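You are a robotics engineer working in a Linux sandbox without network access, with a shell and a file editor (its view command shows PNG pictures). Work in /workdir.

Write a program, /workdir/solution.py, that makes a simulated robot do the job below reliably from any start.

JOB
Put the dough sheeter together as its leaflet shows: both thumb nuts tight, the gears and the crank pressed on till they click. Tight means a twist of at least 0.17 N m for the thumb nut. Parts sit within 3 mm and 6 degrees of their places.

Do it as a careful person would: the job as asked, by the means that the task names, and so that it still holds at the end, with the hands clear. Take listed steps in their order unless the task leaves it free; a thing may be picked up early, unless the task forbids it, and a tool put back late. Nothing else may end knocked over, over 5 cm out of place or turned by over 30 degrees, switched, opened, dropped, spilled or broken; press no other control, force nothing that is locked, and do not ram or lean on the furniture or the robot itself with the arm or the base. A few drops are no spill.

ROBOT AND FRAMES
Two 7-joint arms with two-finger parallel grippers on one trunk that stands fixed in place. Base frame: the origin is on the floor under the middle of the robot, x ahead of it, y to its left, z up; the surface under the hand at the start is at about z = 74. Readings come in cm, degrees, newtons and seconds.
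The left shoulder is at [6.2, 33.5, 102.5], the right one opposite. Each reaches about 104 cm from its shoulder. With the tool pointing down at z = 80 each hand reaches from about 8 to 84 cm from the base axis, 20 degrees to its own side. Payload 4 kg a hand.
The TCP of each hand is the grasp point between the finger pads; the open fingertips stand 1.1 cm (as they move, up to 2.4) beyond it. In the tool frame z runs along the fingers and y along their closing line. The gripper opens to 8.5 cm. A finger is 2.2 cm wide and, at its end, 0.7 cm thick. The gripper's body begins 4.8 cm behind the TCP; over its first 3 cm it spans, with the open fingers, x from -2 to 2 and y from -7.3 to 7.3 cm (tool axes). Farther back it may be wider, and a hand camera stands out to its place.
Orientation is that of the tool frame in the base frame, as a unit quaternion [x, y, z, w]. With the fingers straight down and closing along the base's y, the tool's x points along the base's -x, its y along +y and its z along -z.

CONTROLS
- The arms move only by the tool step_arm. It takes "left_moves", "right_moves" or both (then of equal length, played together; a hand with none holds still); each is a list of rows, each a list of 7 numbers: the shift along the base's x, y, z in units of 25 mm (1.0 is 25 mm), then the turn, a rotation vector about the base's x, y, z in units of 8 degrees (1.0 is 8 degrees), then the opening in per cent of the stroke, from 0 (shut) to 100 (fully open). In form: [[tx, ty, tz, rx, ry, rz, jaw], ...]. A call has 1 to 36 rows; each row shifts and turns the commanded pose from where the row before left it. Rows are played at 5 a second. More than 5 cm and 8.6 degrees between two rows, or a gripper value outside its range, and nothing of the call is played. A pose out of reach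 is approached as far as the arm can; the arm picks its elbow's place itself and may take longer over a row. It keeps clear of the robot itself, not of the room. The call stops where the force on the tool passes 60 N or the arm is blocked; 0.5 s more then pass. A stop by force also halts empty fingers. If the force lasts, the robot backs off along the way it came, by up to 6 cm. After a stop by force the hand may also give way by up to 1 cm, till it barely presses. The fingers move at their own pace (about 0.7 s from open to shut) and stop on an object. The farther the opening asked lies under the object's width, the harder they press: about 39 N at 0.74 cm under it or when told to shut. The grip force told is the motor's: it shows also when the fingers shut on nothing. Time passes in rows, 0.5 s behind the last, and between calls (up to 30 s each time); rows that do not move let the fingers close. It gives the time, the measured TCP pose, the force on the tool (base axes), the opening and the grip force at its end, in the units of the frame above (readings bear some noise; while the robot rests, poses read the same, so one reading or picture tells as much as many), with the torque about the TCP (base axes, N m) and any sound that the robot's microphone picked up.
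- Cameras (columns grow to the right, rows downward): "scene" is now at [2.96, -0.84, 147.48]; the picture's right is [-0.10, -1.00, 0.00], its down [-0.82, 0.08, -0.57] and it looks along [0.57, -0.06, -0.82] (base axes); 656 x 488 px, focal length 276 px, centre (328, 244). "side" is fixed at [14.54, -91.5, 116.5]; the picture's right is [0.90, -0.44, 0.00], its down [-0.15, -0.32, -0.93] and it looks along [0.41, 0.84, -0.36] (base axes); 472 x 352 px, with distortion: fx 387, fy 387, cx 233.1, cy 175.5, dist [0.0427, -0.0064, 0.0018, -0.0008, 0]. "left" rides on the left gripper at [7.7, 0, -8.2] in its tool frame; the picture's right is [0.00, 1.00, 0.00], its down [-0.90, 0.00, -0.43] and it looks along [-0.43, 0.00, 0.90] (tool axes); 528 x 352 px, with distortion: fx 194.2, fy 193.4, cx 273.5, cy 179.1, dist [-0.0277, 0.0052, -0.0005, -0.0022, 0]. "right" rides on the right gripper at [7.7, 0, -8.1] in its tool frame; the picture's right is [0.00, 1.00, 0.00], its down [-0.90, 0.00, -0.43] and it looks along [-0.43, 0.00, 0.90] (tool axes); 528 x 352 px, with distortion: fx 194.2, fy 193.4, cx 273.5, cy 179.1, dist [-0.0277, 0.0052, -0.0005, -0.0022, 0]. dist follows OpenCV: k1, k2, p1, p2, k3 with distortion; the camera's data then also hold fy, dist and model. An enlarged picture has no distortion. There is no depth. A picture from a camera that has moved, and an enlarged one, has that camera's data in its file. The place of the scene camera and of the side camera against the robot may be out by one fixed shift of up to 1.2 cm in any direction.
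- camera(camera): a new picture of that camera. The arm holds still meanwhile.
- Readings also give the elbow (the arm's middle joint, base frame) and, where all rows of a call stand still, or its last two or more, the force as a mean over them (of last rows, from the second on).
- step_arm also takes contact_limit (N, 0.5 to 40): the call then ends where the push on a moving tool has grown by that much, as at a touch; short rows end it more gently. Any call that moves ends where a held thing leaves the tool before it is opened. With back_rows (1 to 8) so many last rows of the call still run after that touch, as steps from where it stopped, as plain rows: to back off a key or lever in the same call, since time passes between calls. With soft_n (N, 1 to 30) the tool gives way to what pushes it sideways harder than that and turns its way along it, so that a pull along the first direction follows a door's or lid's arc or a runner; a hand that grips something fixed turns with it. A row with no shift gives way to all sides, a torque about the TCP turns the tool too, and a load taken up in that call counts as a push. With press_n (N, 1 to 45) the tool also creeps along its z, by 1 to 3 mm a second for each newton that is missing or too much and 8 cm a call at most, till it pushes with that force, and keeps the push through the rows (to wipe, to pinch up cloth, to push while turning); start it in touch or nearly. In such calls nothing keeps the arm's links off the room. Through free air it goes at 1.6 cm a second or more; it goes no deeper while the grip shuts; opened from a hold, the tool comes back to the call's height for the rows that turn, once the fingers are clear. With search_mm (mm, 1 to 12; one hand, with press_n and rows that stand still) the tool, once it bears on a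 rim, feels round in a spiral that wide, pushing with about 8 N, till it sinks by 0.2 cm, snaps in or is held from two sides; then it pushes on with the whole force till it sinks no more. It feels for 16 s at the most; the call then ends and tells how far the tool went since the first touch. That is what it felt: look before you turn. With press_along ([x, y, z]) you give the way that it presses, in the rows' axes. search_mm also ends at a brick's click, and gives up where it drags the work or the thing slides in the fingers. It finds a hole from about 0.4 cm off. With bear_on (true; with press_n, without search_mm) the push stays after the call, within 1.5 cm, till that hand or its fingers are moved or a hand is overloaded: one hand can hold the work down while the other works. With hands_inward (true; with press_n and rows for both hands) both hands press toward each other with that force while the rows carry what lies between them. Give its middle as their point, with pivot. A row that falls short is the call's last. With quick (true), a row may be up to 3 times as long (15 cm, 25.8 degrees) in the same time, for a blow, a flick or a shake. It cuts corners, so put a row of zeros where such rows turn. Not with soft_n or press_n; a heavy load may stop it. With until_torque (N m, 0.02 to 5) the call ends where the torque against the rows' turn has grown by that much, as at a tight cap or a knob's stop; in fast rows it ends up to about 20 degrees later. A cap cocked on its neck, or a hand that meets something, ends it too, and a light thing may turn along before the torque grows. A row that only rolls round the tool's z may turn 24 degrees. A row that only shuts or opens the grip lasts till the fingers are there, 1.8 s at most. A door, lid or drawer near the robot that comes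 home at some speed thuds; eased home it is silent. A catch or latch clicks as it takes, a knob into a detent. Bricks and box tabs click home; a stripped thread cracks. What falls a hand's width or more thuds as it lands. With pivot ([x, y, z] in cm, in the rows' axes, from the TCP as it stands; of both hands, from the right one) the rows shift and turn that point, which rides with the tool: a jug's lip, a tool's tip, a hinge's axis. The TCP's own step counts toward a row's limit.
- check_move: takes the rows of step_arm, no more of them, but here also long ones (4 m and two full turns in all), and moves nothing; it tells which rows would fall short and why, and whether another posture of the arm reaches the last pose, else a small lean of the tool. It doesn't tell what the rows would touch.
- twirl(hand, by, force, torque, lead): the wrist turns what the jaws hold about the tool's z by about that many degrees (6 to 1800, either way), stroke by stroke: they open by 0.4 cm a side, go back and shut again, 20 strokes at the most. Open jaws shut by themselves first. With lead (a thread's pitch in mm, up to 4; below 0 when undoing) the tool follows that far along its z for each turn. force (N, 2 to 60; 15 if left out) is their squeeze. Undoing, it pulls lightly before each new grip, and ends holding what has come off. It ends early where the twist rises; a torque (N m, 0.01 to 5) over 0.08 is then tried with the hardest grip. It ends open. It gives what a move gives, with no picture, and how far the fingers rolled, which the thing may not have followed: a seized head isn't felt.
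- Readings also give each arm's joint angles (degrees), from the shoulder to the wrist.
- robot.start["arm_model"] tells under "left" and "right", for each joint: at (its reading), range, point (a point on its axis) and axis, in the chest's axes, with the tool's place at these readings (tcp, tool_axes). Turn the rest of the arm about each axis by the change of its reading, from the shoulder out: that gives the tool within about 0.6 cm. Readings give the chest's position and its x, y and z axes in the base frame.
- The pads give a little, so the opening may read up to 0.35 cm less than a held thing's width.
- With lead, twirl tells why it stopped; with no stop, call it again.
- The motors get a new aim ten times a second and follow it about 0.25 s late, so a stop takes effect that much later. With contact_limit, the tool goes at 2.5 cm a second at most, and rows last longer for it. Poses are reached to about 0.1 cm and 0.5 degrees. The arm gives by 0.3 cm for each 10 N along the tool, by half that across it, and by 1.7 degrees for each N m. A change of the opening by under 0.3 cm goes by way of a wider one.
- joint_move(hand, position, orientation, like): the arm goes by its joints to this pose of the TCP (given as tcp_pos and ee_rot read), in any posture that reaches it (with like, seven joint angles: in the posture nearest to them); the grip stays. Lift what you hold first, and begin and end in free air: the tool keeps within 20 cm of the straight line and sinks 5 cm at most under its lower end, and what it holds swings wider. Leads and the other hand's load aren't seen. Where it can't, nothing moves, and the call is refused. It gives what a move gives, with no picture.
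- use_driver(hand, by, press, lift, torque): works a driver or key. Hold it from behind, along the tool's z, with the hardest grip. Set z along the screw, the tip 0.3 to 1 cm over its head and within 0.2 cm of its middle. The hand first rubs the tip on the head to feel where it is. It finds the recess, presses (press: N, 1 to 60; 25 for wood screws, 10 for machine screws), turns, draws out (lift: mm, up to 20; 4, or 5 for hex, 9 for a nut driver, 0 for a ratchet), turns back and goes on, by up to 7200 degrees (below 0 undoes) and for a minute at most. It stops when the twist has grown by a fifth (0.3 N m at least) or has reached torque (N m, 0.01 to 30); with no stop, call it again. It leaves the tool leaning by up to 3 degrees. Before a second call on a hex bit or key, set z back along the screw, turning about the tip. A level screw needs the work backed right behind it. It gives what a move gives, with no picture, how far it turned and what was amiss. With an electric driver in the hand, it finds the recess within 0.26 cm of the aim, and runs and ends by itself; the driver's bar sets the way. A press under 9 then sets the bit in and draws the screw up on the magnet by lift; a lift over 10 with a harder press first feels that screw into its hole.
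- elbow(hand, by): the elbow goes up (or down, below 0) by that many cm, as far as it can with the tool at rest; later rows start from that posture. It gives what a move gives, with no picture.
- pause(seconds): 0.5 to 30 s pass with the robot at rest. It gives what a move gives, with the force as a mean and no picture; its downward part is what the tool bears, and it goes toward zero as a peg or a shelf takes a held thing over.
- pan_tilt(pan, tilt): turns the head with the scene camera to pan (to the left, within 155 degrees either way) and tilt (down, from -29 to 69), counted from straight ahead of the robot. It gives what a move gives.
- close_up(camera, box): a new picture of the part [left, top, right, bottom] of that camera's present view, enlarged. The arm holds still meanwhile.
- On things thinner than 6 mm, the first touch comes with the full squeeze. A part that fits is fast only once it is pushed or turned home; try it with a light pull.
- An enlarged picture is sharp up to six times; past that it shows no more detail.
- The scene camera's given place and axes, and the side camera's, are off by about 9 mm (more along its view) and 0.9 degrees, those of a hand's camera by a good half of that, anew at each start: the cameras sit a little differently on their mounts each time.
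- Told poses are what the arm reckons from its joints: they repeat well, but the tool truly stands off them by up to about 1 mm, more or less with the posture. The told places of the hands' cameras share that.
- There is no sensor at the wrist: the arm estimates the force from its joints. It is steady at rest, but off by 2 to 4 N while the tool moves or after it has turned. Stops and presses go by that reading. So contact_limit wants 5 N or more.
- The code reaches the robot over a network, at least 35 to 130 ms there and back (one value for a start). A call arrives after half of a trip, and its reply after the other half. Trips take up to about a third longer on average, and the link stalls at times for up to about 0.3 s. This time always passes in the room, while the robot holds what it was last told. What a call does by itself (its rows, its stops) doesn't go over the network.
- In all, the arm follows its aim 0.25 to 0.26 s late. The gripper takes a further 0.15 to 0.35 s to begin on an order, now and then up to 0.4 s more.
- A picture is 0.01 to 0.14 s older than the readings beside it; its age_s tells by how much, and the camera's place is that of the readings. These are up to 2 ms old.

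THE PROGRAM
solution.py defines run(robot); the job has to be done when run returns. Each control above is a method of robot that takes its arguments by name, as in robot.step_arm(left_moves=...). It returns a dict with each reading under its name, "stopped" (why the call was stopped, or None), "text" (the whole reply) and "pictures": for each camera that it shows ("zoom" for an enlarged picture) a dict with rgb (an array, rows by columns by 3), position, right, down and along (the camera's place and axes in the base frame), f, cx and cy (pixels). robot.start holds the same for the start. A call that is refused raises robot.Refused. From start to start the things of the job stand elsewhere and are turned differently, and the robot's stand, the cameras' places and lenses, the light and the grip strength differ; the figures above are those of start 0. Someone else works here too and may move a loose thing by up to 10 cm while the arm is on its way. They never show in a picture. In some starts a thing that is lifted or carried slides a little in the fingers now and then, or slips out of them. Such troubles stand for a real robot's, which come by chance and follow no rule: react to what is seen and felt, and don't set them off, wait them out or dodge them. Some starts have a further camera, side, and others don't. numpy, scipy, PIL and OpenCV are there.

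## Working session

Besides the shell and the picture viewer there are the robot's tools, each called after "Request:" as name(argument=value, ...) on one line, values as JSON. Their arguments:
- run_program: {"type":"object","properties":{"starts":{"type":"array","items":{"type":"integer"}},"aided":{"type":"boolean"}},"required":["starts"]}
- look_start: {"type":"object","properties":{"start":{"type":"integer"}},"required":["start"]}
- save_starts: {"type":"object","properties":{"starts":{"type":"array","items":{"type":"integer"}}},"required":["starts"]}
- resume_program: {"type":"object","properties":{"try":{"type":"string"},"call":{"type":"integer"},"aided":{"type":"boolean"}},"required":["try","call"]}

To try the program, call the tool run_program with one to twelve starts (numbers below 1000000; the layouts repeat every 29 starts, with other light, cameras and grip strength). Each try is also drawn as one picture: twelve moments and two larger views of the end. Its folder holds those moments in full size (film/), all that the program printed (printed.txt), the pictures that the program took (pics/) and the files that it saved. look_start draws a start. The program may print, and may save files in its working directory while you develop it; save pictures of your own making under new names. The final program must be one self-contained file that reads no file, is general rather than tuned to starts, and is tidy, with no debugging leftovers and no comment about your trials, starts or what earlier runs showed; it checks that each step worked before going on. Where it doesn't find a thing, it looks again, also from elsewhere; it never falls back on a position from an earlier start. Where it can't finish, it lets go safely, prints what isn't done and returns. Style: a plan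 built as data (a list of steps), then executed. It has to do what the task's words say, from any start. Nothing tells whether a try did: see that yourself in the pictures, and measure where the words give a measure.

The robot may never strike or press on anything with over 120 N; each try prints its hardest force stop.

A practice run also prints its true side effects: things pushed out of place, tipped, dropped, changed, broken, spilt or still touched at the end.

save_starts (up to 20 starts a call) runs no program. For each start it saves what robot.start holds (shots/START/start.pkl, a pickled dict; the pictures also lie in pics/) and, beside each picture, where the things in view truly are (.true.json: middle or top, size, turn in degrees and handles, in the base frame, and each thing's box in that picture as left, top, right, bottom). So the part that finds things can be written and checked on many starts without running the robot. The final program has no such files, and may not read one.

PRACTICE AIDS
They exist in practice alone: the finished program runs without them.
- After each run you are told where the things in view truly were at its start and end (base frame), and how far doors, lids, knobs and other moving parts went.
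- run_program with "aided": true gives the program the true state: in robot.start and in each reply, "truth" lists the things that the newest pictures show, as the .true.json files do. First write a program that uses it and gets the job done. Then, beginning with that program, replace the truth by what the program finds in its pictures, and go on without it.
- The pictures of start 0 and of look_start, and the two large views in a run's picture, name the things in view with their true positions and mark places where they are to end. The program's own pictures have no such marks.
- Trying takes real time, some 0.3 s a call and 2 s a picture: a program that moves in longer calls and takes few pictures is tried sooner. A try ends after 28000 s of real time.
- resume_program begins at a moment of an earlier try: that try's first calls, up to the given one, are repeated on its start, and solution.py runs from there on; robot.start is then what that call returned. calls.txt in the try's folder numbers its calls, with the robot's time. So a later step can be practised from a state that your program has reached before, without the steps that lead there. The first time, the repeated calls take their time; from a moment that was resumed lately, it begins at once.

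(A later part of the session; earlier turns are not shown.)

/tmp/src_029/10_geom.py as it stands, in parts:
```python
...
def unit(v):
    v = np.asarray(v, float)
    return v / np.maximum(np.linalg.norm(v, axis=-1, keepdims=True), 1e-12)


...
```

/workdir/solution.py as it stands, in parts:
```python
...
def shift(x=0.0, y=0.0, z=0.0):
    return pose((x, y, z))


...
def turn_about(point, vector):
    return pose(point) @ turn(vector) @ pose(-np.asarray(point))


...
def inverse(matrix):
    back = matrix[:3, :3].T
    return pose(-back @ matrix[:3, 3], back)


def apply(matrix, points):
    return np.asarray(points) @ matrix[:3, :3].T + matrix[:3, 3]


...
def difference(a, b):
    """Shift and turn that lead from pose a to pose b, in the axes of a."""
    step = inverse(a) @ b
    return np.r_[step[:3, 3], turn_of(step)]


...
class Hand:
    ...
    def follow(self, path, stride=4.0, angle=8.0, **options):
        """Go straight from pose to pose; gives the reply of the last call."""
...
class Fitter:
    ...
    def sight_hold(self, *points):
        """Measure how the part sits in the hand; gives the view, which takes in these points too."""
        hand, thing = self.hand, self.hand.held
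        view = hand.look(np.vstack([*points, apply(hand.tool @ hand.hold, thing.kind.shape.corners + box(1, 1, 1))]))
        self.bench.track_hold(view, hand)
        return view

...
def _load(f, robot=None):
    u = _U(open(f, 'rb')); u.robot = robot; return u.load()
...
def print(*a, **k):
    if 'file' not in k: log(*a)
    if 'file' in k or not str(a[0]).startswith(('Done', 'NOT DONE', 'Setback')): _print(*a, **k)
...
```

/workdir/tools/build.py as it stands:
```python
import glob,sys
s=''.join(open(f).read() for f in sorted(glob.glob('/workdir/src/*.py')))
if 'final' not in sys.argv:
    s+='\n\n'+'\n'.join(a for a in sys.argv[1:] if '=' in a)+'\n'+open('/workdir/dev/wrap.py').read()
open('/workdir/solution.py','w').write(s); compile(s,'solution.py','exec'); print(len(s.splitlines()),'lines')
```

View /workdir/view/a.png

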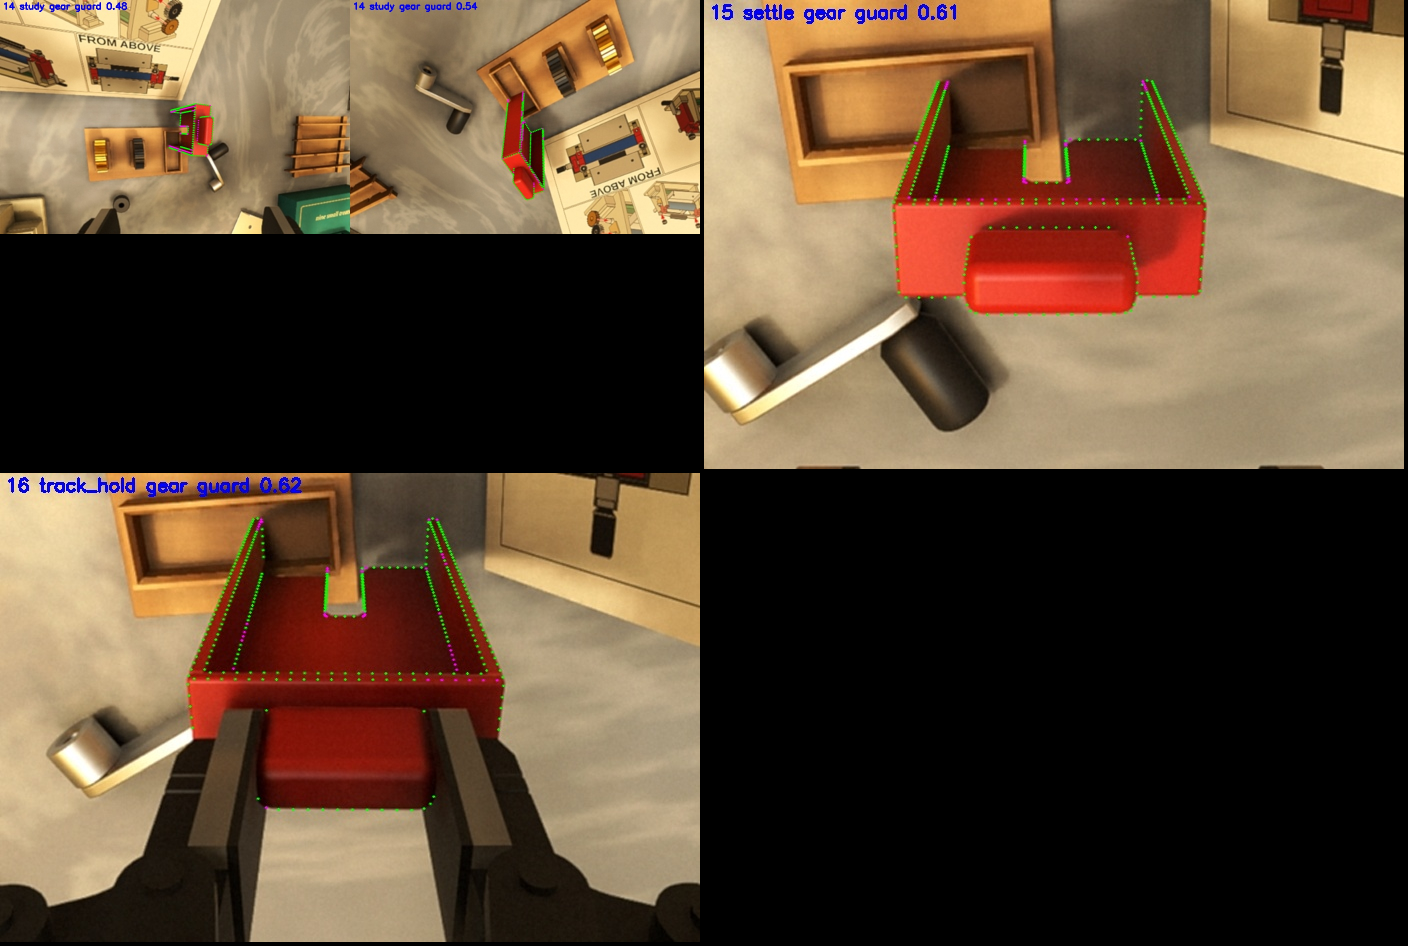

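```bash
cd /workdir && cat > /tmp/exp2.py <<'EOF'

def run(robot):
    global _log, _F
    os.makedirs('dbg', exist_ok=True); _log = open('log.txt', 'w')
    _F = self = _load('/workdir/runs/030_start66/dbg/state50.pkl', robot); h = self.hand
    def rep(k, r): print(k, r[h.name + '_tcp_pos'], 'F', r[h.name + '_wrist_force'], 'T', r[h.name + '_torque'], h.width, (r['stopped'] or '')[:90])
    start = h.aim
    rep('lift', h.follow([shift(z=1.5) @ h.aim], 0.5, contact_limit=10))
    part = h.tool @ h.hold
    foot = apply(part, (0, 0, 0))
    for name, axis in AXES:
        axis = part[:3, :3] @ axis
        for a in (4, -4, 0, 8, -8, 0):
            base = shift(z=0.45) @ start
            r = h.follow([turn_about(foot, a * axis) @ base] * 3, 1, 3)
            rep('%s %d' % (name, a), r)
        self.sight_hold()
AXES = [('z', Z), ('x', X), ('y', Y)]
EOF
python3 tools/build.py && cat /tmp/exp2.py >> solution.py
```

```text
2685 lines
```

Request:
resume_program(try="030_start66", call=91, aided=true)

```text
start 66: the program crashed; ended at 215 s after 19 calls; force stops 0; side effects: none; picture: runs/031_start66/film.png
truly, at the start (base frame, cm): sheeter frame middle [45.5, -2.3, 82.9], turned -92.0 degrees; roller scraper middle [28.0, 30.7, 75.8], turned -70.0 degrees; steel roller middle [47.6, 15.5, 76.5], turned -90.0 degrees; blue roller middle [46.3, 22.5, 76.5], turned -90.0 degrees; bearing block middle [58.4, -7.0, 75.8], turned -10.0 degrees; bearing cap middle [27.1, -11.2, 76.2], turned 70.0 degrees; feed shelf middle [33.5, -22.0, 75.0], turned -11.0 degrees; bearing block middle [25.4, -1.5, 75.8], turned 1.0 degrees; bearing cap middle [32.4, 12.3, 75.2], turned 149.0 degrees; feed shelf middle [35.4, -45.9, 75.0], turned -26.0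 degrees; tie bar middle [43.5, 35.8, 75.1], turned 131.0 degrees; gear guard middle [59.9, -33.7, 80.7], turned -94.0 degrees; thumb nut middle [32.1, -1.7, 74.9], turned 0.0 degrees; thumb nut middle [49.1, -24.6, 74.9], turned -94.0 degrees; brass gear middle [56.6, -22.6, 76.5], turned 180.0 degrees; black gear middle [56.6, -27.4, 76.5], turned 180.0 degrees
truly, at the end (base frame, cm): sheeter frame middle [45.5, -2.3, 82.9], turned -92.0 degrees; roller scraper middle [28.0, 30.7, 75.8], turned -70.0 degrees; steel roller middle [47.6, 15.5, 76.5], turned -90.0 degrees; blue roller middle [46.3, 22.5, 76.5], turned -90.0 degrees; bearing block middle [58.4, -7.0, 75.8], turned -10.0 degrees; bearing cap middle [27.1, -11.2, 76.2], turned 70.0 degrees; feed shelf middle [33.5, -22.0, 75.0], turned -11.0 degrees; bearing block middle [25.4, -1.5, 75.8], turned 1.0 degrees; bearing cap middle [32.4, 12.3, 75.2], turned 149.0 degrees; feed shelf middle [35.4, -45.9, 75.0], turned -26.0 degrees; tie bar middle [43.5, 35.8, 75.1], turned 131.0 degrees; gear guard middle [59.8, -33.7, 80.9], turned -94.0 degrees; thumb nut middle [32.1, -1.7, 74.9], turned 0.0 degrees; thumb nut middle [49.1, -24.6, 74.9], turned -94.0 degrees; brass gear middle [56.6, -22.6, 76.5], turned 180.0 degrees; black gear middle [56.6, -27.4, 76.5], turned 180.0 degrees
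lift [59.85, -34.37, 87.52] F [-1.5, -0.4, -1.5] T [0.12, 0.05, -0.01] 2.99 stopped in row 3 (right hand): the force on the tool changed by as much as was asked; the 
z 4 [59.87, -34.35, 87.55] F [0.5, 0.1, -10.0] T [0.08, 0.18, -0.51] 3.04 
z -4 [59.85, -34.39, 87.65] F [-0.8, -0.9, -4.3] T [-0.15, 0.03, 0.28] 3.04 
z 0 [59.86, -34.39, 87.68] F [-1.8, -0.3, -13.3] T [0.04, -0.41, -0.45] 2.99 
z 8 [59.93, -34.34, 87.78] F [-2.6, -1.3, -12.1] T [0.2, -0.26, -0.43] 3.08 
z -8 [59.83, -34.45, 87.98] F [-1.4, -1.2, -5.9] T [-0.22, 0.11, 0.2] 3.08 
z 0 [59.89, -34.37, 88.0] F [1.3, -0.8, -4.6] T [-0.05, 0.12, -0.42] 2.99 
x 4 [59.02, -34.29, 88.15] F [2.8, -1.6, -2.6] T [-0.06, -0.07, -0.18] 2.99 
x -4 [60.66, -34.4, 87.88] F [-4.0, 0.1, -4.9] T [-0.24, -0.06, -0.11] 2.99 
x 0 [59.91, -34.35, 88.06] F [2.7, 0.8, 1.5] T [-0.1, 0.13, -0.18] 2.99 
x 8 [58.23, -34.3, 88.21] F [6.2, -1.7, 5.5] T [-0.06, 0.37, -0.07] 2.99 
x -8 [61.34, -34.4, 87.56] F [-6.7, -0.5, -2.0] T [0.03, -0.14, -0.27] 3.04 
x 0 [59.95, -34.34, 87.91] F [4.9, -1.0, -1.8] T [0.02, 0.13, -0.16] 2.99 
y 4 [59.77, -35.26, 87.89] F [0.0, 0.3, 1.3] T [0.1, -0.12, -0.32] 2.99 
y -4 [59.89, -34.26, 87.96] F [0.8, -10.4, 3.1] T [-0.07, 0.0, -0.06] 2.99 
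y 0 [59.89, -34.74, 87.94] F [2.4, -3.2, 0.2] T [-0.38, 0.25, -0.16] 2.99 
Traceback (most recent call last):
  File "solution.py", line 2700, in run
    r = h.follow([turn_about(foot, a * axis) @ base] * 3, 1, 3)
  File "solution.py", line 1399, in follow
    self.check_hold(reply)
    ~~~~~~~~~~~~~~~^^^^^^^
  File "solution.py", line 1381, in check_hold
    raise Missing(thing, "slipped out of the fingers")
<run_path>.Missing: the gear guard slipped out of the fingers
```

```bash
cd /workdir && cat runs/031_start66/log.txt | grep track_hold | cut -c1-200; cat > /tmp/exp2.py <<'EOF'

def run(robot):
    global _log, _F
    os.makedirs('dbg', exist_ok=True); _log = open('log.txt', 'w')
    _F = self = _load('/workdir/runs/030_start66/dbg/state50.pkl', robot); h = self.hand
    def rep(k, r): print(k, r[h.name + '_tcp_pos'], 'F', r[h.name + '_wrist_force'], 'T', r[h.name + '_torque'], h.width, (r['stopped'] or '')[:90])
    start = h.aim
    rep('lift', h.follow([shift(z=1.5) @ h.aim], 0.5, contact_limit=10))
    for n in range(4):
        path = [shift(z=0.3 + 0.1 * k) @ turn_about(start[:3, 3], (-1) ** k * 7 * Z) @ start for k in range(4 * n, 4 * n + 4)]
        rep(n, h.follow(path, 1, 4))
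    rep('end', h.follow([shift(z=2.2) @ start]))
    self.sight_hold(); print(difference(inverse(h.hold), h.grasp.pose))
EOF
python3 tools/build.py && cat /tmp/exp2.py >> solution.py
```

```text
 196.5   #1 track_hold gear guard 0.64/51 d[-0.02  0.01  0.43 -0.22  0.09 -0.9 ]  ERR [ 0.07 -0.06 -0.01] tilt 2 0.7s
 207.8   #2 track_hold gear guard 0.64/50 d[-0.03  0.03 -0.05  1.04 -0.15  0.7 ]  ERR [ 0.   -0.07 -0.06] tilt 2 0.6s
2685 lines
```

Request:
resume_program(try="030_start66", call=91, aided=true)

```text
start 66: the program crashed; ended at 201 s after 5 calls; force stops 0; side effects: none; picture: runs/032_start66/film.png
truly, at the start (base frame, cm): sheeter frame middle [45.5, -2.3, 82.9], turned -92.0 degrees; roller scraper middle [28.0, 30.7, 75.8], turned -70.0 degrees; steel roller middle [47.6, 15.5, 76.5], turned -90.0 degrees; blue roller middle [46.3, 22.5, 76.5], turned -90.0 degrees; bearing block middle [58.4, -7.0, 75.8], turned -10.0 degrees; bearing cap middle [27.1, -11.2, 76.2], turned 70.0 degrees; feed shelf middle [33.5, -22.0, 75.0], turned -11.0 degrees; bearing block middle [25.4, -1.5, 75.8], turned 1.0 degrees; bearing cap middle [32.4, 12.3, 75.2], turned 149.0 degrees; feed shelf middle [35.4, -45.9, 75.0], turned -26.0 degrees; tie bar middle [43.5, 35.8, 75.1], turned 131.0 degrees; gear guard middle [59.9, -33.7, 80.7], turned -94.0 degrees; thumb nut middle [32.1, -1.7, 74.9], turned 0.0 degrees; thumb nut middle [49.1, -24.6, 74.9], turned -94.0 degrees; brass gear middle [56.6, -22.6, 76.5], turned 180.0 degrees; black gear middle [56.6, -27.4, 76.5], turned 180.0 degrees
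truly, at the end (base frame, cm): sheeter frame middle [45.5, -2.3, 82.9], turned -92.0 degrees; roller scraper middle [28.0, 30.7, 75.8], turned -70.0 degrees; steel roller middle [47.6, 15.5, 76.5], turned -90.0 degrees; blue roller middle [46.3, 22.5, 76.5], turned -90.0 degrees; bearing block middle [58.4, -7.0, 75.8], turned -10.0 degrees; bearing cap middle [27.1, -11.2, 76.2], turned 70.0 degrees; feed shelf middle [33.5, -22.0, 75.0], turned -11.0 degrees; bearing block middle [25.4, -1.5, 75.8], turned 1.0 degrees; bearing cap middle [32.4, 12.3, 75.2], turned 149.0 degrees; feed shelf middle [35.4, -45.9, 75.0], turned -26.0 degrees; tie bar middle [43.5, 35.8, 75.1], turned 131.0 degrees; gear guard middle [60.0, -33.7, 80.8], turned -94.0 degrees; thumb nut middle [32.1, -1.7, 74.9], turned 0.0 degrees; thumb nut middle [49.1, -24.6, 74.9], turned -94.0 degrees; brass gear middle [56.6, -22.6, 76.5], turned 180.0 degrees; black gear middle [56.6, -27.4, 76.5], turned 180.0 degrees
lift [59.86, -34.37, 87.52] F [-1.9, -0.5, -1.5] T [0.13, 0.11, -0.02] 2.99 stopped in row 3 (right hand): the force on the tool changed by as much as was asked; the 
0 [59.86, -34.39, 87.8] F [0.5, -1.7, -9.1] T [-0.01, 0.4, 0.31] 3.08 
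1 [59.85, -34.44, 88.29] F [-2.2, -1.5, -9.1] T [-0.14, 0.15, 0.24] 3.08 
2 [59.87, -34.51, 88.71] F [-1.1, -3.4, -7.5] T [0.04, 0.24, 0.26] 3.08 
Traceback (most recent call last):
  File "solution.py", line 2696, in run
    rep(n, h.follow(path, 1, 4))
           ~~~~~~~~^^^^^^^^^^^^
  File "solution.py", line 1399, in follow
    self.check_hold(reply)
    ~~~~~~~~~~~~~~~^^^^^^^
  File "solution.py", line 1381, in check_hold
    raise Missing(thing, "slipped out of the fingers")
<run_path>.Missing: the gear guard slipped out of the fingers
```

```bash
cd /workdir && cat > /tmp/exp2.py <<'EOF'

def run(robot):
    global _log, _F
    os.makedirs('dbg', exist_ok=True); _log = open('log.txt', 'w')
    _F = self = _load('/workdir/runs/030_start66/dbg/state50.pkl', robot); h = self.hand
    def rep(k, r): print(k, r[h.name + '_tcp_pos'], 'F', r[h.name + '_wrist_force'], 'T', r[h.name + '_torque'], h.width, (r['stopped'] or '')[:90])
    start = h.aim
    rep('lift', h.follow([shift(z=1.5) @ h.aim], 0.5, contact_limit=10))
    part = start @ h.hold
    inner, outer = apply(part, (0, -2.75, 0)), apply(part, (0, 2.88, 0)); axis = -part[:3, 0]
    print(inner, outer)
    first = turn_about(inner, 4.5 * axis); outer = apply(first, outer)
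    for a in (0, 3, 6, 9, 12, 15):
        rep(a, h.follow([turn_about(outer, a * axis) @ first @ start] * 3, 1, 3))
    self.sight_hold(); print(difference(inverse(h.hold), h.grasp.pose))
    rep('lift', h.follow([shift(z=1.5) @ h.aim], 0.5, contact_limit=10))
    self.sight_hold(); print(difference(inverse(h.hold), h.grasp.pose))
EOF
python3 tools/build.py && cat /tmp/exp2.py >> solution.py
```

```text
2685 lines
```

Request:
resume_program(try="030_start66", call=91, aided=true)

```text
start 66: the program ran to its end; ended at 196 s after 10 calls; force stops 0; side effects: sheeter guard is still touched; picture: runs/033_start66/film.png
truly, at the start (base frame, cm): sheeter frame middle [45.5, -2.3, 82.9], turned -92.0 degrees; roller scraper middle [28.0, 30.7, 75.8], turned -70.0 degrees; steel roller middle [47.6, 15.5, 76.5], turned -90.0 degrees; blue roller middle [46.3, 22.5, 76.5], turned -90.0 degrees; bearing block middle [58.4, -7.0, 75.8], turned -10.0 degrees; bearing cap middle [27.1, -11.2, 76.2], turned 70.0 degrees; feed shelf middle [33.5, -22.0, 75.0], turned -11.0 degrees; bearing block middle [25.4, -1.5, 75.8], turned 1.0 degrees; bearing cap middle [32.4, 12.3, 75.2], turned 149.0 degrees; feed shelf middle [35.4, -45.9, 75.0], turned -26.0 degrees; tie bar middle [43.5, 35.8, 75.1], turned 131.0 degrees; gear guard middle [59.9, -33.7, 80.7], turned -94.0 degrees; thumb nut middle [32.1, -1.7, 74.9], turned 0.0 degrees; thumb nut middle [49.1, -24.6, 74.9], turned -94.0 degrees; brass gear middle [56.6, -22.6, 76.5], turned 180.0 degrees; black gear middle [56.6, -27.4, 76.5], turned 180.0 degrees
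truly, at the end (base frame, cm): sheeter frame middle [45.5, -2.3, 82.9], turned -92.0 degrees; roller scraper middle [28.0, 30.7, 75.8], turned -70.0 degrees; steel roller middle [47.6, 15.5, 76.5], turned -90.0 degrees; blue roller middle [46.3, 22.5, 76.5], turned -90.0 degrees; bearing block middle [58.4, -7.0, 75.8], turned -10.0 degrees; bearing cap middle [27.1, -11.2, 76.2], turned 70.0 degrees; feed shelf middle [33.5, -22.0, 75.0], turned -11.0 degrees; bearing block middle [25.4, -1.5, 75.8], turned 1.0 degrees; bearing cap middle [32.4, 12.3, 75.2], turned 149.0 degrees; feed shelf middle [35.4, -45.9, 75.0], turned -26.0 degrees; tie bar middle [43.5, 35.8, 75.1], turned 131.0 degrees; gear guard middle [61.2, -33.8, 80.6], turned -95.0 degrees; thumb nut middle [32.1, -1.7, 74.9], turned 0.0 degrees; thumb nut middle [49.1, -24.6, 74.9], turned -94.0 degrees; brass gear middle [56.6, -22.6, 76.5], turned 180.0 degrees; black gear middle [56.6, -27.4, 76.5], turned 180.0 degrees
lift [59.86, -34.37, 87.52] F [-1.9, -0.5, -1.5] T [0.13, 0.11, -0.02] 2.99 stopped in row 3 (right hand): the force on the tool changed by as much as was asked; the 
[ 57.23 -33.35  74.5 ] [ 62.84 -33.77  74.49]
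0 [60.8, -34.35, 87.3] F [-2.7, -0.1, -1.0] T [0.0, 0.17, -0.03] 2.99 
3 [61.22, -34.39, 87.19] F [-10.1, -0.1, -1.8] T [-0.09, -0.3, -0.07] 3.04 
6 [61.5, -34.41, 87.11] F [-18.8, -0.1, -1.5] T [0.15, -0.17, -0.07] 3.13 
9 [61.8, -34.45, 87.12] F [-28.5, 1.0, 0.9] T [0.08, -0.38, 0.03] 3.15 
12 [62.11, -34.48, 87.18] F [-37.1, -0.2, 2.1] T [0.14, -0.33, 0.01] 3.2 
15 [62.49, -34.54, 87.29] F [-37.0, 1.4, 2.3] T [-0.01, -0.05, 0.18] 3.24 
[-0.02  0.    0.02  0.    0.    0.  ]
lift [62.8, -34.59, 87.49] F [-5.1, 0.8, -0.4] T [0.44, -0.2, -0.33] 3.2 stopped in row 4 (right hand): the force on the tool changed by as much as was asked; the 
[-0.02  0.    0.02  0.    0.    0.  ]
```

```bash
cd /workdir && cat > /tmp/exp2.py <<'EOF'

def run(robot):
    global _log, _F
    os.makedirs('dbg', exist_ok=True); _log = open('log.txt', 'w')
    _F = self = _load('/workdir/runs/030_start66/dbg/state50.pkl', robot); h = self.hand
    def rep(k, r): print(k, r[h.name + '_tcp_pos'], 'F', r[h.name + '_wrist_force'], 'T', r[h.name + '_torque'], h.width, (r['stopped'] or '')[:40]); return r['stopped']
    start = h.aim
    rep('lift', h.follow([shift(z=1.5) @ h.aim], 0.5, contact_limit=10))
    part = start @ h.hold
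    foot = apply(part, (0, 0, 0)); axis = part[:3, 0]
    inner = apply(part, (0, -2.75, 0))
    for a in (8, 12, 16, 20, 25, 30, 35):
        rep(a, h.follow([turn_about(inner, a * axis) @ start] * 3, 1, 3))
        if not rep('lift', h.follow([shift(z=1.5) @ h.aim], 0.3, contact_limit=12)): break
    self.sight_hold(); print(difference(inverse(h.hold), h.grasp.pose))
EOF
python3 tools/build.py && cat /tmp/exp2.py >> solution.py; ls -d runs/*_start8 runs/*_start37; for d in runs/*_start8 runs/*_start37; do grep -H "guard slipped\|ALL DONE\|FAILED" $d/log.txt | cut -c1-150; done
```

```text
2685 lines
runs/015_start8
runs/026_start37
runs/027_start37
runs/026_start37/log.txt: 235.3 FAILED step 3 sim 235 real 391 cpu 85
runs/027_start37/log.txt:1002.3 FAILED step 9 sim 1002 real 2007 cpu 207grep: runs/015_start8/log.txt: No such file or directory
```

Request:
resume_program(try="030_start66", call=91, aided=true)

```text
start 66: the program ran to its end; ended at 206 s after 16 calls; force stops 0; side effects: sheeter guard is still touched; picture: runs/034_start66/film.png
truly, at the start (base frame, cm): sheeter frame middle [45.5, -2.3, 82.9], turned -92.0 degrees; roller scraper middle [28.0, 30.7, 75.8], turned -70.0 degrees; steel roller middle [47.6, 15.5, 76.5], turned -90.0 degrees; blue roller middle [46.3, 22.5, 76.5], turned -90.0 degrees; bearing block middle [58.4, -7.0, 75.8], turned -10.0 degrees; bearing cap middle [27.1, -11.2, 76.2], turned 70.0 degrees; feed shelf middle [33.5, -22.0, 75.0], turned -11.0 degrees; bearing block middle [25.4, -1.5, 75.8], turned 1.0 degrees; bearing cap middle [32.4, 12.3, 75.2], turned 149.0 degrees; feed shelf middle [35.4, -45.9, 75.0], turned -26.0 degrees; tie bar middle [43.5, 35.8, 75.1], turned 131.0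 degrees; gear guard middle [59.9, -33.7, 80.7], turned -94.0 degrees; thumb nut middle [32.1, -1.7, 74.9], turned 0.0 degrees; thumb nut middle [49.1, -24.6, 74.9], turned -94.0 degrees; brass gear middle [56.6, -22.6, 76.5], turned 180.0 degrees; black gear middle [56.6, -27.4, 76.5], turned 180.0 degrees
truly, at the end (base frame, cm): sheeter frame middle [45.5, -2.3, 82.9], turned -92.0 degrees; roller scraper middle [28.0, 30.7, 75.8], turned -70.0 degrees; steel roller middle [47.6, 15.5, 76.5], turned -90.0 degrees; blue roller middle [46.3, 22.5, 76.5], turned -90.0 degrees; bearing block middle [58.4, -7.0, 75.8], turned -10.0 degrees; bearing cap middle [27.1, -11.2, 76.2], turned 70.0 degrees; feed shelf middle [33.5, -22.0, 75.0], turned -11.0 degrees; bearing block middle [25.4, -1.5, 75.8], turned 1.0 degrees; bearing cap middle [32.4, 12.3, 75.2], turned 149.0 degrees; feed shelf middle [35.4, -45.9, 75.0], turned -26.0 degrees; tie bar middle [43.5, 35.8, 75.1], turned 131.0 degrees; gear guard middle [56.1, -33.6, 81.3], turned -93.0 degrees; thumb nut middle [32.1, -1.7, 74.9], turned 0.0 degrees; thumb nut middle [49.1, -24.6, 74.9], turned -94.0 degrees; brass gear middle [56.6, -22.6, 76.5], turned 180.0 degrees; black gear middle [56.6, -27.4, 76.5], turned 180.0 degrees
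lift [59.85, -34.37, 87.52] F [-1.5, -0.4, -1.5] T [0.12, 0.05, -0.01] 2.99 stopped in row 3 (right hand): the force
8 [58.21, -34.27, 87.72] F [6.1, -1.3, -3.4] T [0.04, 0.3, -0.07] 2.99 
lift [57.99, -34.32, 87.8] F [-3.2, -0.2, -0.4] T [-0.12, -0.1, -0.12] 2.99 stopped in row 5 (right hand): the force
12 [57.21, -34.23, 87.79] F [-1.7, -2.6, -1.9] T [-0.02, -0.57, -0.13] 2.99 
lift [57.12, -34.26, 87.83] F [-0.9, -3.2, 0.1] T [0.08, 0.07, 0.03] 2.99 stopped in row 4 (right hand): the force
16 [56.33, -34.22, 87.8] F [2.8, -2.5, -1.2] T [-0.1, 0.1, 0.02] 2.99 
lift [56.18, -34.26, 87.83] F [-0.5, -2.6, 1.5] T [-0.09, 0.17, -0.06] 2.99 stopped in row 5 (right hand): the force
20 [55.46, -34.16, 87.69] F [2.8, -2.7, -0.6] T [-0.02, 0.03, -0.09] 2.99 
lift [55.35, -34.2, 87.74] F [-3.4, -4.0, -0.7] T [0.07, -0.25, 0.07] 2.99 stopped in row 4 (right hand): the force
25 [54.38, -34.13, 87.53] F [-1.3, -6.5, -0.3] T [0.14, -0.6, 0.11] 2.99 
lift [54.23, -34.18, 87.54] F [0.4, -0.9, -1.3] T [-0.27, 0.07, -0.21] 2.99 stopped in row 4 (right hand): the force
30 [53.23, -34.04, 87.25] F [3.3, -2.3, 0.4] T [-0.49, 0.04, -0.2] 2.99 
lift [53.12, -34.08, 87.26] F [-0.9, -4.8, -3.6] T [0.12, -0.18, 0.1] 2.99 stopped in row 4 (right hand): the force
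35 [52.16, -34.04, 86.91] F [0.1, -7.4, 0.0] T [0.21, -0.41, 0.1] 2.99 
lift [52.1, -34.12, 86.94] F [0.6, -3.0, -1.1] T [0.07, 0.11, -0.02] 2.99 stopped in row 4 (right hand): the force
[-0.12  0.01  0.13  0.01  2.27 -0.25]
```

```bash
cd /workdir && cat > /tmp/exp2.py <<'EOF'

def run(robot):
    global _log, _F
    os.makedirs('dbg', exist_ok=True); _log = open('log.txt', 'w')
    _F = self = _load('/workdir/runs/030_start66/dbg/state50.pkl', robot); h = self.hand
    def rep(k, r): print(k, r[h.name + '_tcp_pos'], 'F', r[h.name + '_wrist_force'], 'T', r[h.name + '_torque'], h.width, (r['stopped'] or '')[:40]); return r['stopped']
    for n in range(8):
        if not rep('lift', h.follow([shift(z=1.5) @ h.aim], 0.5, contact_limit=10)): break
        foot = apply(h.aim @ h.hold, (0, 0, 0)); axis = h.aim[:3, 0]
        rep(n, h.follow([shift(z=0.4) @ turn_about(foot, a * axis) @ h.aim for a in (5, -5, 5, -5, 0)], 1, 3))
        self.sight_hold(); print(difference(inverse(h.hold), h.grasp.pose))
EOF
python3 tools/build.py && cat /tmp/exp2.py >> solution.py
```

```text
2685 lines
```

Request:
resume_program(try="030_start66", call=91, aided=true)

```text
start 66: the program crashed; ended at 214 s after 14 calls; force stops 0; side effects: none; picture: runs/035_start66/film.png
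truly, at the start (base frame, cm): sheeter frame middle [45.5, -2.3, 82.9], turned -92.0 degrees; roller scraper middle [28.0, 30.7, 75.8], turned -70.0 degrees; steel roller middle [47.6, 15.5, 76.5], turned -90.0 degrees; blue roller middle [46.3, 22.5, 76.5], turned -90.0 degrees; bearing block middle [58.4, -7.0, 75.8], turned -10.0 degrees; bearing cap middle [27.1, -11.2, 76.2], turned 70.0 degrees; feed shelf middle [33.5, -22.0, 75.0], turned -11.0 degrees; bearing block middle [25.4, -1.5, 75.8], turned 1.0 degrees; bearing cap middle [32.4, 12.3, 75.2], turned 149.0 degrees; feed shelf middle [35.4, -45.9, 75.0], turned -26.0 degrees; tie bar middle [43.5, 35.8, 75.1], turned 131.0 degrees; gear guard middle [59.9, -33.7, 80.7], turned -94.0 degrees; thumb nut middle [32.1, -1.7, 74.9], turned 0.0 degrees; thumb nut middle [49.1, -24.6, 74.9], turned -94.0 degrees; brass gear middle [56.6, -22.6, 76.5], turned 180.0 degrees; black gear middle [56.6, -27.4, 76.5], turned 180.0 degrees
truly, at the end (base frame, cm): sheeter frame middle [45.5, -2.3, 82.9], turned -92.0 degrees; roller scraper middle [28.0, 30.7, 75.8], turned -70.0 degrees; steel roller middle [47.6, 15.5, 76.5], turned -90.0 degrees; blue roller middle [46.3, 22.5, 76.5], turned -90.0 degrees; bearing block middle [58.4, -7.0, 75.8], turned -10.0 degrees; bearing cap middle [27.1, -11.2, 76.2], turned 70.0 degrees; feed shelf middle [33.5, -22.0, 75.0], turned -11.0 degrees; bearing block middle [25.4, -1.5, 75.8], turned 1.0 degrees; bearing cap middle [32.4, 12.3, 75.2], turned 149.0 degrees; feed shelf middle [35.4, -45.9, 75.0], turned -26.0 degrees; tie bar middle [43.5, 35.8, 75.1], turned 131.0 degrees; gear guard middle [60.0, -33.8, 81.2], turned -94.0 degrees; thumb nut middle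 [32.1, -1.7, 74.9], turned 0.0 degrees; thumb nut middle [49.1, -24.6, 74.9], turned -94.0 degrees; brass gear middle [56.6, -22.6, 76.5], turned 180.0 degrees; black gear middle [56.6, -27.4, 76.5], turned 180.0 degrees
lift [59.86, -34.37, 87.52] F [-1.9, -0.5, -1.5] T [0.13, 0.11, -0.02] 2.99 stopped in row 3 (right hand): the force
0 [59.82, -34.37, 87.81] F [-2.7, -1.5, -5.0] T [-0.11, -0.18, -0.06] 2.99 
[-0.03 -0.01  0.29 -0.58  0.1  -0.39]
lift [59.85, -34.36, 87.82] F [-1.8, -1.4, -3.7] T [0.08, 0.36, 0.03] 2.99 stopped in row 3 (right hand): the force
1 [59.79, -34.36, 88.13] F [-1.0, 0.5, -1.2] T [-0.13, 0.27, -0.03] 2.99 
[-0.04 -0.01  0.58 -0.68  0.15 -0.28]
lift [59.84, -34.39, 88.13] F [-1.8, -0.3, -2.4] T [-0.07, 0.13, -0.02] 2.99 stopped in row 3 (right hand): the force
2 [59.85, -34.42, 88.49] F [-2.5, -1.4, -3.0] T [-0.15, 0.12, 0.13] 2.99 
[-0.05 -0.01  0.9  -0.83  0.25 -0.31]
lift [59.88, -34.4, 88.49] F [-2.8, -1.4, -3.2] T [0.08, 0.2, -0.03] 2.99 stopped in row 3 (right hand): the force
3 [59.85, -34.35, 88.88] F [-1.2, -2.6, -1.9] T [0.13, 0.41, -0.07] 2.99 
[-0.08  0.    1.27 -0.55  0.18 -0.37]
lift [59.82, -34.41, 88.91] F [-0.7, -0.3, -5.2] T [-0.06, 0.42, 0.0] 2.99 stopped in row 3 (right hand): the force
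Traceback (most recent call last):
  File "solution.py", line 2695, in run
    rep(n, h.follow([shift(z=0.4) @ turn_about(foot, a * axis) @ h.aim for a in (5, -5, 5, -5, 0)], 1, 3))
           ~~~~~~~~^^^^^^^^^^^^^^^^^^^^^^^^^^^^^^^^^^^^^^^^^^^^^^^^^^^^^^^^^^^^^^^^^^^^^^^^^^^^^^^^^^^^^^
  File "solution.py", line 1399, in follow
    self.check_hold(reply)
    ~~~~~~~~~~~~~~~^^^^^^^
  File "solution.py", line 1381, in check_hold
    raise Missing(thing, "slipped out of the fingers")
<run_path>.Missing: the gear guard slipped out of the fingers
```

```bash
cd /workdir && cat > /tmp/exp2.py <<'EOF'

def run(robot):
    global _log, _F
    os.makedirs('dbg', exist_ok=True); _log = open('log.txt', 'w')
    _F = self = _load('/workdir/runs/030_start66/dbg/state50.pkl', robot); h = self.hand
    def rep(k, r): print(k, r[h.name + '_tcp_pos'], 'F', r[h.name + '_wrist_force'], 'T', r[h.name + '_torque'], h.width, (r['stopped'] or '')[:40]); return r['stopped']
    rep('lift', h.follow([shift(z=1.5) @ h.aim], 0.5, contact_limit=10))
    start = h.aim; part = start @ h.hold
    axis = part[:3, 0]; inner = apply(part, (0, -2.88, 0))
    rep('tip', h.follow([turn_about(inner, a * axis) @ start for a in range(2, 21, 2)], contact_limit=10))
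    for k in range(8):
        rep(k, h.follow([shift(z=0.2) @ h.aim] * 3))
    self.sight_hold(); print(difference(inverse(h.hold), h.grasp.pose))
EOF
python3 tools/build.py && cat /tmp/exp2.py >> solution.py
```

```text
2685 lines
```

Request:
resume_program(try="030_start66", call=91, aided=true)

```text
start 66: the program ran to its end; ended at 198 s after 11 calls; force stops 0; side effects: sheeter guard is still touched; picture: runs/036_start66/film.png
truly, at the start (base frame, cm): sheeter frame middle [45.5, -2.3, 82.9], turned -92.0 degrees; roller scraper middle [28.0, 30.7, 75.8], turned -70.0 degrees; steel roller middle [47.6, 15.5, 76.5], turned -90.0 degrees; blue roller middle [46.3, 22.5, 76.5], turned -90.0 degrees; bearing block middle [58.4, -7.0, 75.8], turned -10.0 degrees; bearing cap middle [27.1, -11.2, 76.2], turned 70.0 degrees; feed shelf middle [33.5, -22.0, 75.0], turned -11.0 degrees; bearing block middle [25.4, -1.5, 75.8], turned 1.0 degrees; bearing cap middle [32.4, 12.3, 75.2], turned 149.0 degrees; feed shelf middle [35.4, -45.9, 75.0], turned -26.0 degrees; tie bar middle [43.5, 35.8, 75.1], turned 131.0 degrees; gear guard middle [59.9, -33.7, 80.7], turned -94.0 degrees; thumb nut middle [32.1, -1.7, 74.9], turned 0.0 degrees; thumb nut middle [49.1, -24.6, 74.9], turned -94.0 degrees; brass gear middle [56.6, -22.6, 76.5], turned 180.0 degrees; black gear middle [56.6, -27.4, 76.5], turned 180.0 degrees
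truly, at the end (base frame, cm): sheeter frame middle [45.5, -2.3, 82.9], turned -92.0 degrees; roller scraper middle [28.0, 30.7, 75.8], turned -70.0 degrees; steel roller middle [47.6, 15.5, 76.5], turned -90.0 degrees; blue roller middle [46.3, 22.5, 76.5], turned -90.0 degrees; bearing block middle [58.4, -7.0, 75.8], turned -10.0 degrees; bearing cap middle [27.1, -11.2, 76.2], turned 70.0 degrees; feed shelf middle [33.5, -22.0, 75.0], turned -11.0 degrees; bearing block middle [25.4, -1.5, 75.8], turned 1.0 degrees; bearing cap middle [32.4, 12.3, 75.2], turned 149.0 degrees; feed shelf middle [35.4, -45.9, 75.0], turned -26.0 degrees; tie bar middle [43.5, 35.8, 75.1], turned 131.0 degrees; gear guard middle [59.0, -33.7, 81.2], turned -94.0 degrees; thumb nut middle [32.1, -1.7, 74.9], turned 0.0 degrees; thumb nut middle [49.1, -24.6, 74.9], turned -94.0 degrees; brass gear middle [56.6, -22.6, 76.5], turned 180.0 degrees; black gear middle [56.6, -27.4, 76.5], turned 180.0 degrees
lift [59.86, -34.37, 87.52] F [-1.9, -0.5, -1.5] T [0.13, 0.11, -0.02] 2.99 stopped in row 3 (right hand): the force
tip [57.94, -34.3, 87.74] F [-1.8, -0.5, -0.9] T [-0.22, -0.08, -0.02] 2.99 stopped in row 6 (right hand): the force
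0 [57.93, -34.27, 87.75] F [-1.8, -0.9, -3.9] T [-0.2, 0.0, -0.05] 2.99 
1 [57.94, -34.3, 87.75] F [-2.2, 0.1, -12.2] T [-0.15, 0.04, -0.08] 2.99 
2 [57.94, -34.28, 87.77] F [-2.1, -1.1, -14.8] T [-0.13, -0.06, -0.08] 2.99 
3 [57.93, -34.28, 87.79] F [-2.6, -1.6, -18.7] T [-0.14, -0.24, -0.09] 2.99 
4 [57.9, -34.28, 87.83] F [-1.4, -0.6, -21.1] T [-0.3, -0.07, -0.12] 2.99 
5 [57.86, -34.3, 87.85] F [0.5, -1.4, -23.2] T [-0.27, 0.14, -0.09] 2.99 
6 [57.83, -34.34, 87.9] F [0.9, -0.6, -25.2] T [-0.36, 0.21, -0.13] 2.99 
7 [57.87, -34.3, 88.44] F [-2.8, -1.9, -21.9] T [-0.1, 0.05, -0.11] 2.99 
[-0.16  0.02  0.57  0.43  1.   -0.2 ]
```

```bash
cd /workdir && sed -n 1,110p src/10_geom.py | grep -n "^def \|^class \|^[A-Z_, ]* =" ; cat > /tmp/exp2.py <<'EOF'

def run(robot):
    global _log, _F
    os.makedirs('dbg', exist_ok=True); _log = open('log.txt', 'w')
    _F = self = _load('/workdir/runs/030_start66/dbg/state50.pkl', robot); h = self.hand
    def rep(k, r): print(k, r[h.name + '_tcp_pos'], 'F', r[h.name + '_wrist_force'], 'T', r[h.name + '_torque'], h.width, (r['stopped'] or '')[:40]); return r['stopped']
    start = h.aim
    rep('lift', h.follow([shift(z=1.5) @ h.aim], 0.5, contact_limit=14))
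    corners = apply(start @ h.hold, h.held.kind.shape.vertices)
    for side in SIDES:
        way = unit(side * start[:3, 1] * (1, 1, 0)); print(way)
        edge = corners[np.argmax(corners @ (0.2 * way - Z))]
        tipped = [turn_about(edge, a * np.cross(Z, way)) @ start for a in range(0, 27, 2)]
        rep('tip', h.follow(tipped))
        if not rep('lift', h.follow([shift(z=1.5) @ h.aim], 0.5, contact_limit=14)):
            rep('up', h.follow([shift(z=2.5) @ start])); break
        rep('back', h.follow(tipped[::-1]))
    self.sight_hold(); print(difference(inverse(h.hold), h.grasp.pose))
SIDES = (1, -1)
EOF
python3 tools/build.py && cat /tmp/exp2.py >> solution.py
```

```text
6:X, Y, Z = np.eye(3)
9:def unit(v):
14:def pose(place=(0, 0, 0), axes=np.eye(3)):
20:def shift(x=0.0, y=0.0, z=0.0):
24:def turn(vector):
29:def turn_about(point, vector):
33:def turn_of(matrix):
37:def inverse(matrix):
42:def apply(matrix, points):
46:def nudge(six):
51:def difference(a, b):
57:def distance(a, b):
63:def heading(vector):
67:def span(extent):
71:def grid(xs, ys, zs):
75:def box(x, y, z):
80:def rounded(x, y, z, radius):
87:def prism(axis, extent, outline):
93:def lathe(axis, centre, profile, sides=24):
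100:def rim(axis, centre, at, radius, way=1):
105:def mirrored(axis, solids):
110:def both_sides(outline):
2685 lines
```

Request:
resume_program(try="030_start66", call=91, aided=true)

```text
start 66: the program crashed; ended at 190 s after 2 calls; force stops 0; side effects: none; picture: runs/037_start66/film.png
truly, at the start (base frame, cm): sheeter frame middle [45.5, -2.3, 82.9], turned -92.0 degrees; roller scraper middle [28.0, 30.7, 75.8], turned -70.0 degrees; steel roller middle [47.6, 15.5, 76.5], turned -90.0 degrees; blue roller middle [46.3, 22.5, 76.5], turned -90.0 degrees; bearing block middle [58.4, -7.0, 75.8], turned -10.0 degrees; bearing cap middle [27.1, -11.2, 76.2], turned 70.0 degrees; feed shelf middle [33.5, -22.0, 75.0], turned -11.0 degrees; bearing block middle [25.4, -1.5, 75.8], turned 1.0 degrees; bearing cap middle [32.4, 12.3, 75.2], turned 149.0 degrees; feed shelf middle [35.4, -45.9, 75.0], turned -26.0 degrees; tie bar middle [43.5, 35.8, 75.1], turned 131.0 degrees; gear guard middle [59.9, -33.7, 80.7], turned -94.0 degrees; thumb nut middle [32.1, -1.7, 74.9], turned 0.0 degrees; thumb nut middle [49.1, -24.6, 74.9], turned -94.0 degrees; brass gear middle [56.6, -22.6, 76.5], turned 180.0 degrees; black gear middle [56.6, -27.4, 76.5], turned 180.0 degrees
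truly, at the end (base frame, cm): sheeter frame middle [45.5, -2.3, 82.9], turned -92.0 degrees; roller scraper middle [28.0, 30.7, 75.8], turned -70.0 degrees; steel roller middle [47.6, 15.5, 76.5], turned -90.0 degrees; blue roller middle [46.3, 22.5, 76.5], turned -90.0 degrees; bearing block middle [58.4, -7.0, 75.8], turned -10.0 degrees; bearing cap middle [27.1, -11.2, 76.2], turned 70.0 degrees; feed shelf middle [33.5, -22.0, 75.0], turned -11.0 degrees; bearing block middle [25.4, -1.5, 75.8], turned 1.0 degrees; bearing cap middle [32.4, 12.3, 75.2], turned 149.0 degrees; feed shelf middle [35.4, -45.9, 75.0], turned -26.0 degrees; tie bar middle [43.5, 35.8, 75.1], turned 131.0 degrees; gear guard middle [60.5, -33.7, 80.9], turned -95.0 degrees; thumb nut middle [32.1, -1.7, 74.9], turned 0.0 degrees; thumb nut middle [49.1, -24.6, 74.9], turned -94.0 degrees; brass gear middle [56.6, -22.6, 76.5], turned 180.0 degrees; black gear middle [56.6, -27.4, 76.5], turned 180.0 degrees
lift [59.84, -34.38, 87.54] F [-2.5, 0.4, -1.0] T [-0.08, 0.21, -0.01] 2.99 stopped in row 4 (right hand): the force
[ 1.   -0.07 -0.  ]
Traceback (most recent call last):
  File "solution.py", line 2699, in run
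    rep('tip', h.follow(tipped))
               ~~~~~~~~^^^^^^^^
  File "solution.py", line 1399, in follow
    self.check_hold(reply)
    ~~~~~~~~~~~~~~~^^^^^^^
  File "solution.py", line 1381, in check_hold
    raise Missing(thing, "slipped out of the fingers")
<run_path>.Missing: the gear guard slipped out of the fingers
```

```bash
cd /workdir && cat > /tmp/exp2.py <<'EOF'

def run(robot):
    global _log, _F
    os.makedirs('dbg', exist_ok=True); _log = open('log.txt', 'w')
    _F = self = _load('/workdir/runs/030_start66/dbg/state50.pkl', robot); h = self.hand
    def rep(k, r): print(k, r[h.name + '_tcp_pos'], 'F', r[h.name + '_wrist_force'], 'T', r[h.name + '_torque'], h.width, (r['stopped'] or '')[:40]); return r['stopped']
    start = h.aim; part = start @ h.hold
    foot = apply(part, (0.8, 0, 0.4)); axis = part[:3, 1]
    try:
      for a in (4, 8, 12, 16, 22):
        rep(a, h.follow([turn_about(foot, SIDE * a * axis) @ start] * 3, 1, 2))
        self.sight_hold(); print(difference(inverse(h.hold), h.grasp.pose))
        if not rep('lift', h.follow([shift(z=1.5) @ h.aim], 0.3, contact_limit=12)): break
    except Missing as e: print(e)
SIDE = 1
EOF
python3 tools/build.py && cat /tmp/exp2.py >> solution.py
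```

```text
2685 lines
```

Request:
resume_program(try="030_start66", call=91, aided=true)

```text
start 66: the program ran to its end; ended at 189 s after 3 calls; force stops 0; side effects: sheeter guard is still touched; picture: runs/038_start66/film.png
truly, at the start (base frame, cm): sheeter frame middle [45.5, -2.3, 82.9], turned -92.0 degrees; roller scraper middle [28.0, 30.7, 75.8], turned -70.0 degrees; steel roller middle [47.6, 15.5, 76.5], turned -90.0 degrees; blue roller middle [46.3, 22.5, 76.5], turned -90.0 degrees; bearing block middle [58.4, -7.0, 75.8], turned -10.0 degrees; bearing cap middle [27.1, -11.2, 76.2], turned 70.0 degrees; feed shelf middle [33.5, -22.0, 75.0], turned -11.0 degrees; bearing block middle [25.4, -1.5, 75.8], turned 1.0 degrees; bearing cap middle [32.4, 12.3, 75.2], turned 149.0 degrees; feed shelf middle [35.4, -45.9, 75.0], turned -26.0 degrees; tie bar middle [43.5, 35.8, 75.1], turned 131.0 degrees; gear guard middle [59.9, -33.7, 80.7], turned -94.0 degrees; thumb nut middle [32.1, -1.7, 74.9], turned 0.0 degrees; thumb nut middle [49.1, -24.6, 74.9], turned -94.0 degrees; brass gear middle [56.6, -22.6, 76.5], turned 180.0 degrees; black gear middle [56.6, -27.4, 76.5], turned 180.0 degrees
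truly, at the end (base frame, cm): sheeter frame middle [45.5, -2.3, 82.9], turned -92.0 degrees; roller scraper middle [28.0, 30.7, 75.8], turned -70.0 degrees; steel roller middle [47.6, 15.5, 76.5], turned -90.0 degrees; blue roller middle [46.3, 22.5, 76.5], turned -90.0 degrees; bearing block middle [58.4, -7.0, 75.8], turned -10.0 degrees; bearing cap middle [27.1, -11.2, 76.2], turned 70.0 degrees; feed shelf middle [33.5, -22.0, 75.0], turned -11.0 degrees; bearing block middle [25.4, -1.5, 75.8], turned 1.0 degrees; bearing cap middle [32.4, 12.3, 75.2], turned 149.0 degrees; feed shelf middle [35.4, -45.9, 75.0], turned -26.0 degrees; tie bar middle [43.5, 35.8, 75.1], turned 131.0 degrees; gear guard middle [59.9, -33.6, 80.8], turned -94.0 degrees; thumb nut middle [32.1, -1.7, 74.9], turned 0.0 degrees; thumb nut middle [49.1, -24.6, 74.9], turned -94.0 degrees; brass gear middle [56.6, -22.6, 76.5], turned 180.0 degrees; black gear middle [56.6, -27.4, 76.5], turned 180.0 degrees
4 [59.86, -35.11, 87.42] F [0.1, 3.6, 0.2] T [-0.21, 0.18, 0.08] 2.99 
[ 0.63  0.01  0.01 -0.01 -3.92 -0.31]
the gear guard slipped out of the fingers
```

```bash
cd /workdir; grep track_hold runs/035_start66/log.txt | cut -c1-200; python3 - <<'EOF'
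import sys; sys.path.insert(0,'tools')
import subprocess
print(open('tools/dv.py').read()[:1500])
EOF
ls runs/035_start66 runs/035_start66/film
```

```text
 189.9   #1 track_hold gear guard 0.64/50 d[-0.01 -0.01  0.27 -0.58  0.1  -0.39]  ERR [ 0.01 -0.06 -0.05] tilt 2 1.2s
 196.2   #2 track_hold gear guard 0.64/51 d[-0.01 -0.    0.29 -0.1   0.05  0.11]  ERR [-0.   -0.06 -0.02] tilt 2 1.0s
 202.4   #3 track_hold gear guard 0.64/52 d[-0.02 -0.    0.32 -0.15  0.1  -0.03]  ERR [ 0.04 -0.09  0.03] tilt 2 1.1s
 208.6   #4 track_hold gear guard 0.63/52 d[-0.02  0.02  0.37  0.29 -0.07 -0.06]  ERR [ 0.04 -0.05 -0.05] tilt 2 0.8s
"""offline access to the dev build: from dv import *; b,v,a,k,tr=case('020_9',54)"""
import os; os.environ['OMP_NUM_THREADS']=os.environ['OPENBLAS_NUM_THREADS']='1'
import glob,sys,pickle,time
sys.path.insert(0,'/workdir/tools')
for _f in sorted(glob.glob('/workdir/src/*.py'))+['/workdir/dev/wrap.py']: exec(compile(open(_f).read(),_f,'exec'))
from ortho import pack
cv2.setNumThreads(1)
print=_print
load=_load; err=_err; truth_now=_truth; where_is=_where; KIND=_K
def rundir(r): return sorted(glob.glob('/workdir/runs/'+r.replace('_','_start')))[-1]
def case(r,n):
    c=_load(glob.glob(rundir(r)+'/dbg/%03d_*.pkl'%n)[0]); _truth['now']=c[-1] or []; return c
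def state(r,n): return _load(rundir(r)+'/dbg/state%d.pkl'%n)

runs/035_start66:
calls.txt
dbg
film
film.png
log.txt
pics
printed.txt
solution.py

runs/035_start66/film:
00_183s.png
01_183s.png
02_196s.png
03_196s.png
04_196s.png
05_196s.png
06_209s.png
07_209s.png
08_209s.png
09_209s.png
10_214s.png
11_214s.png
```

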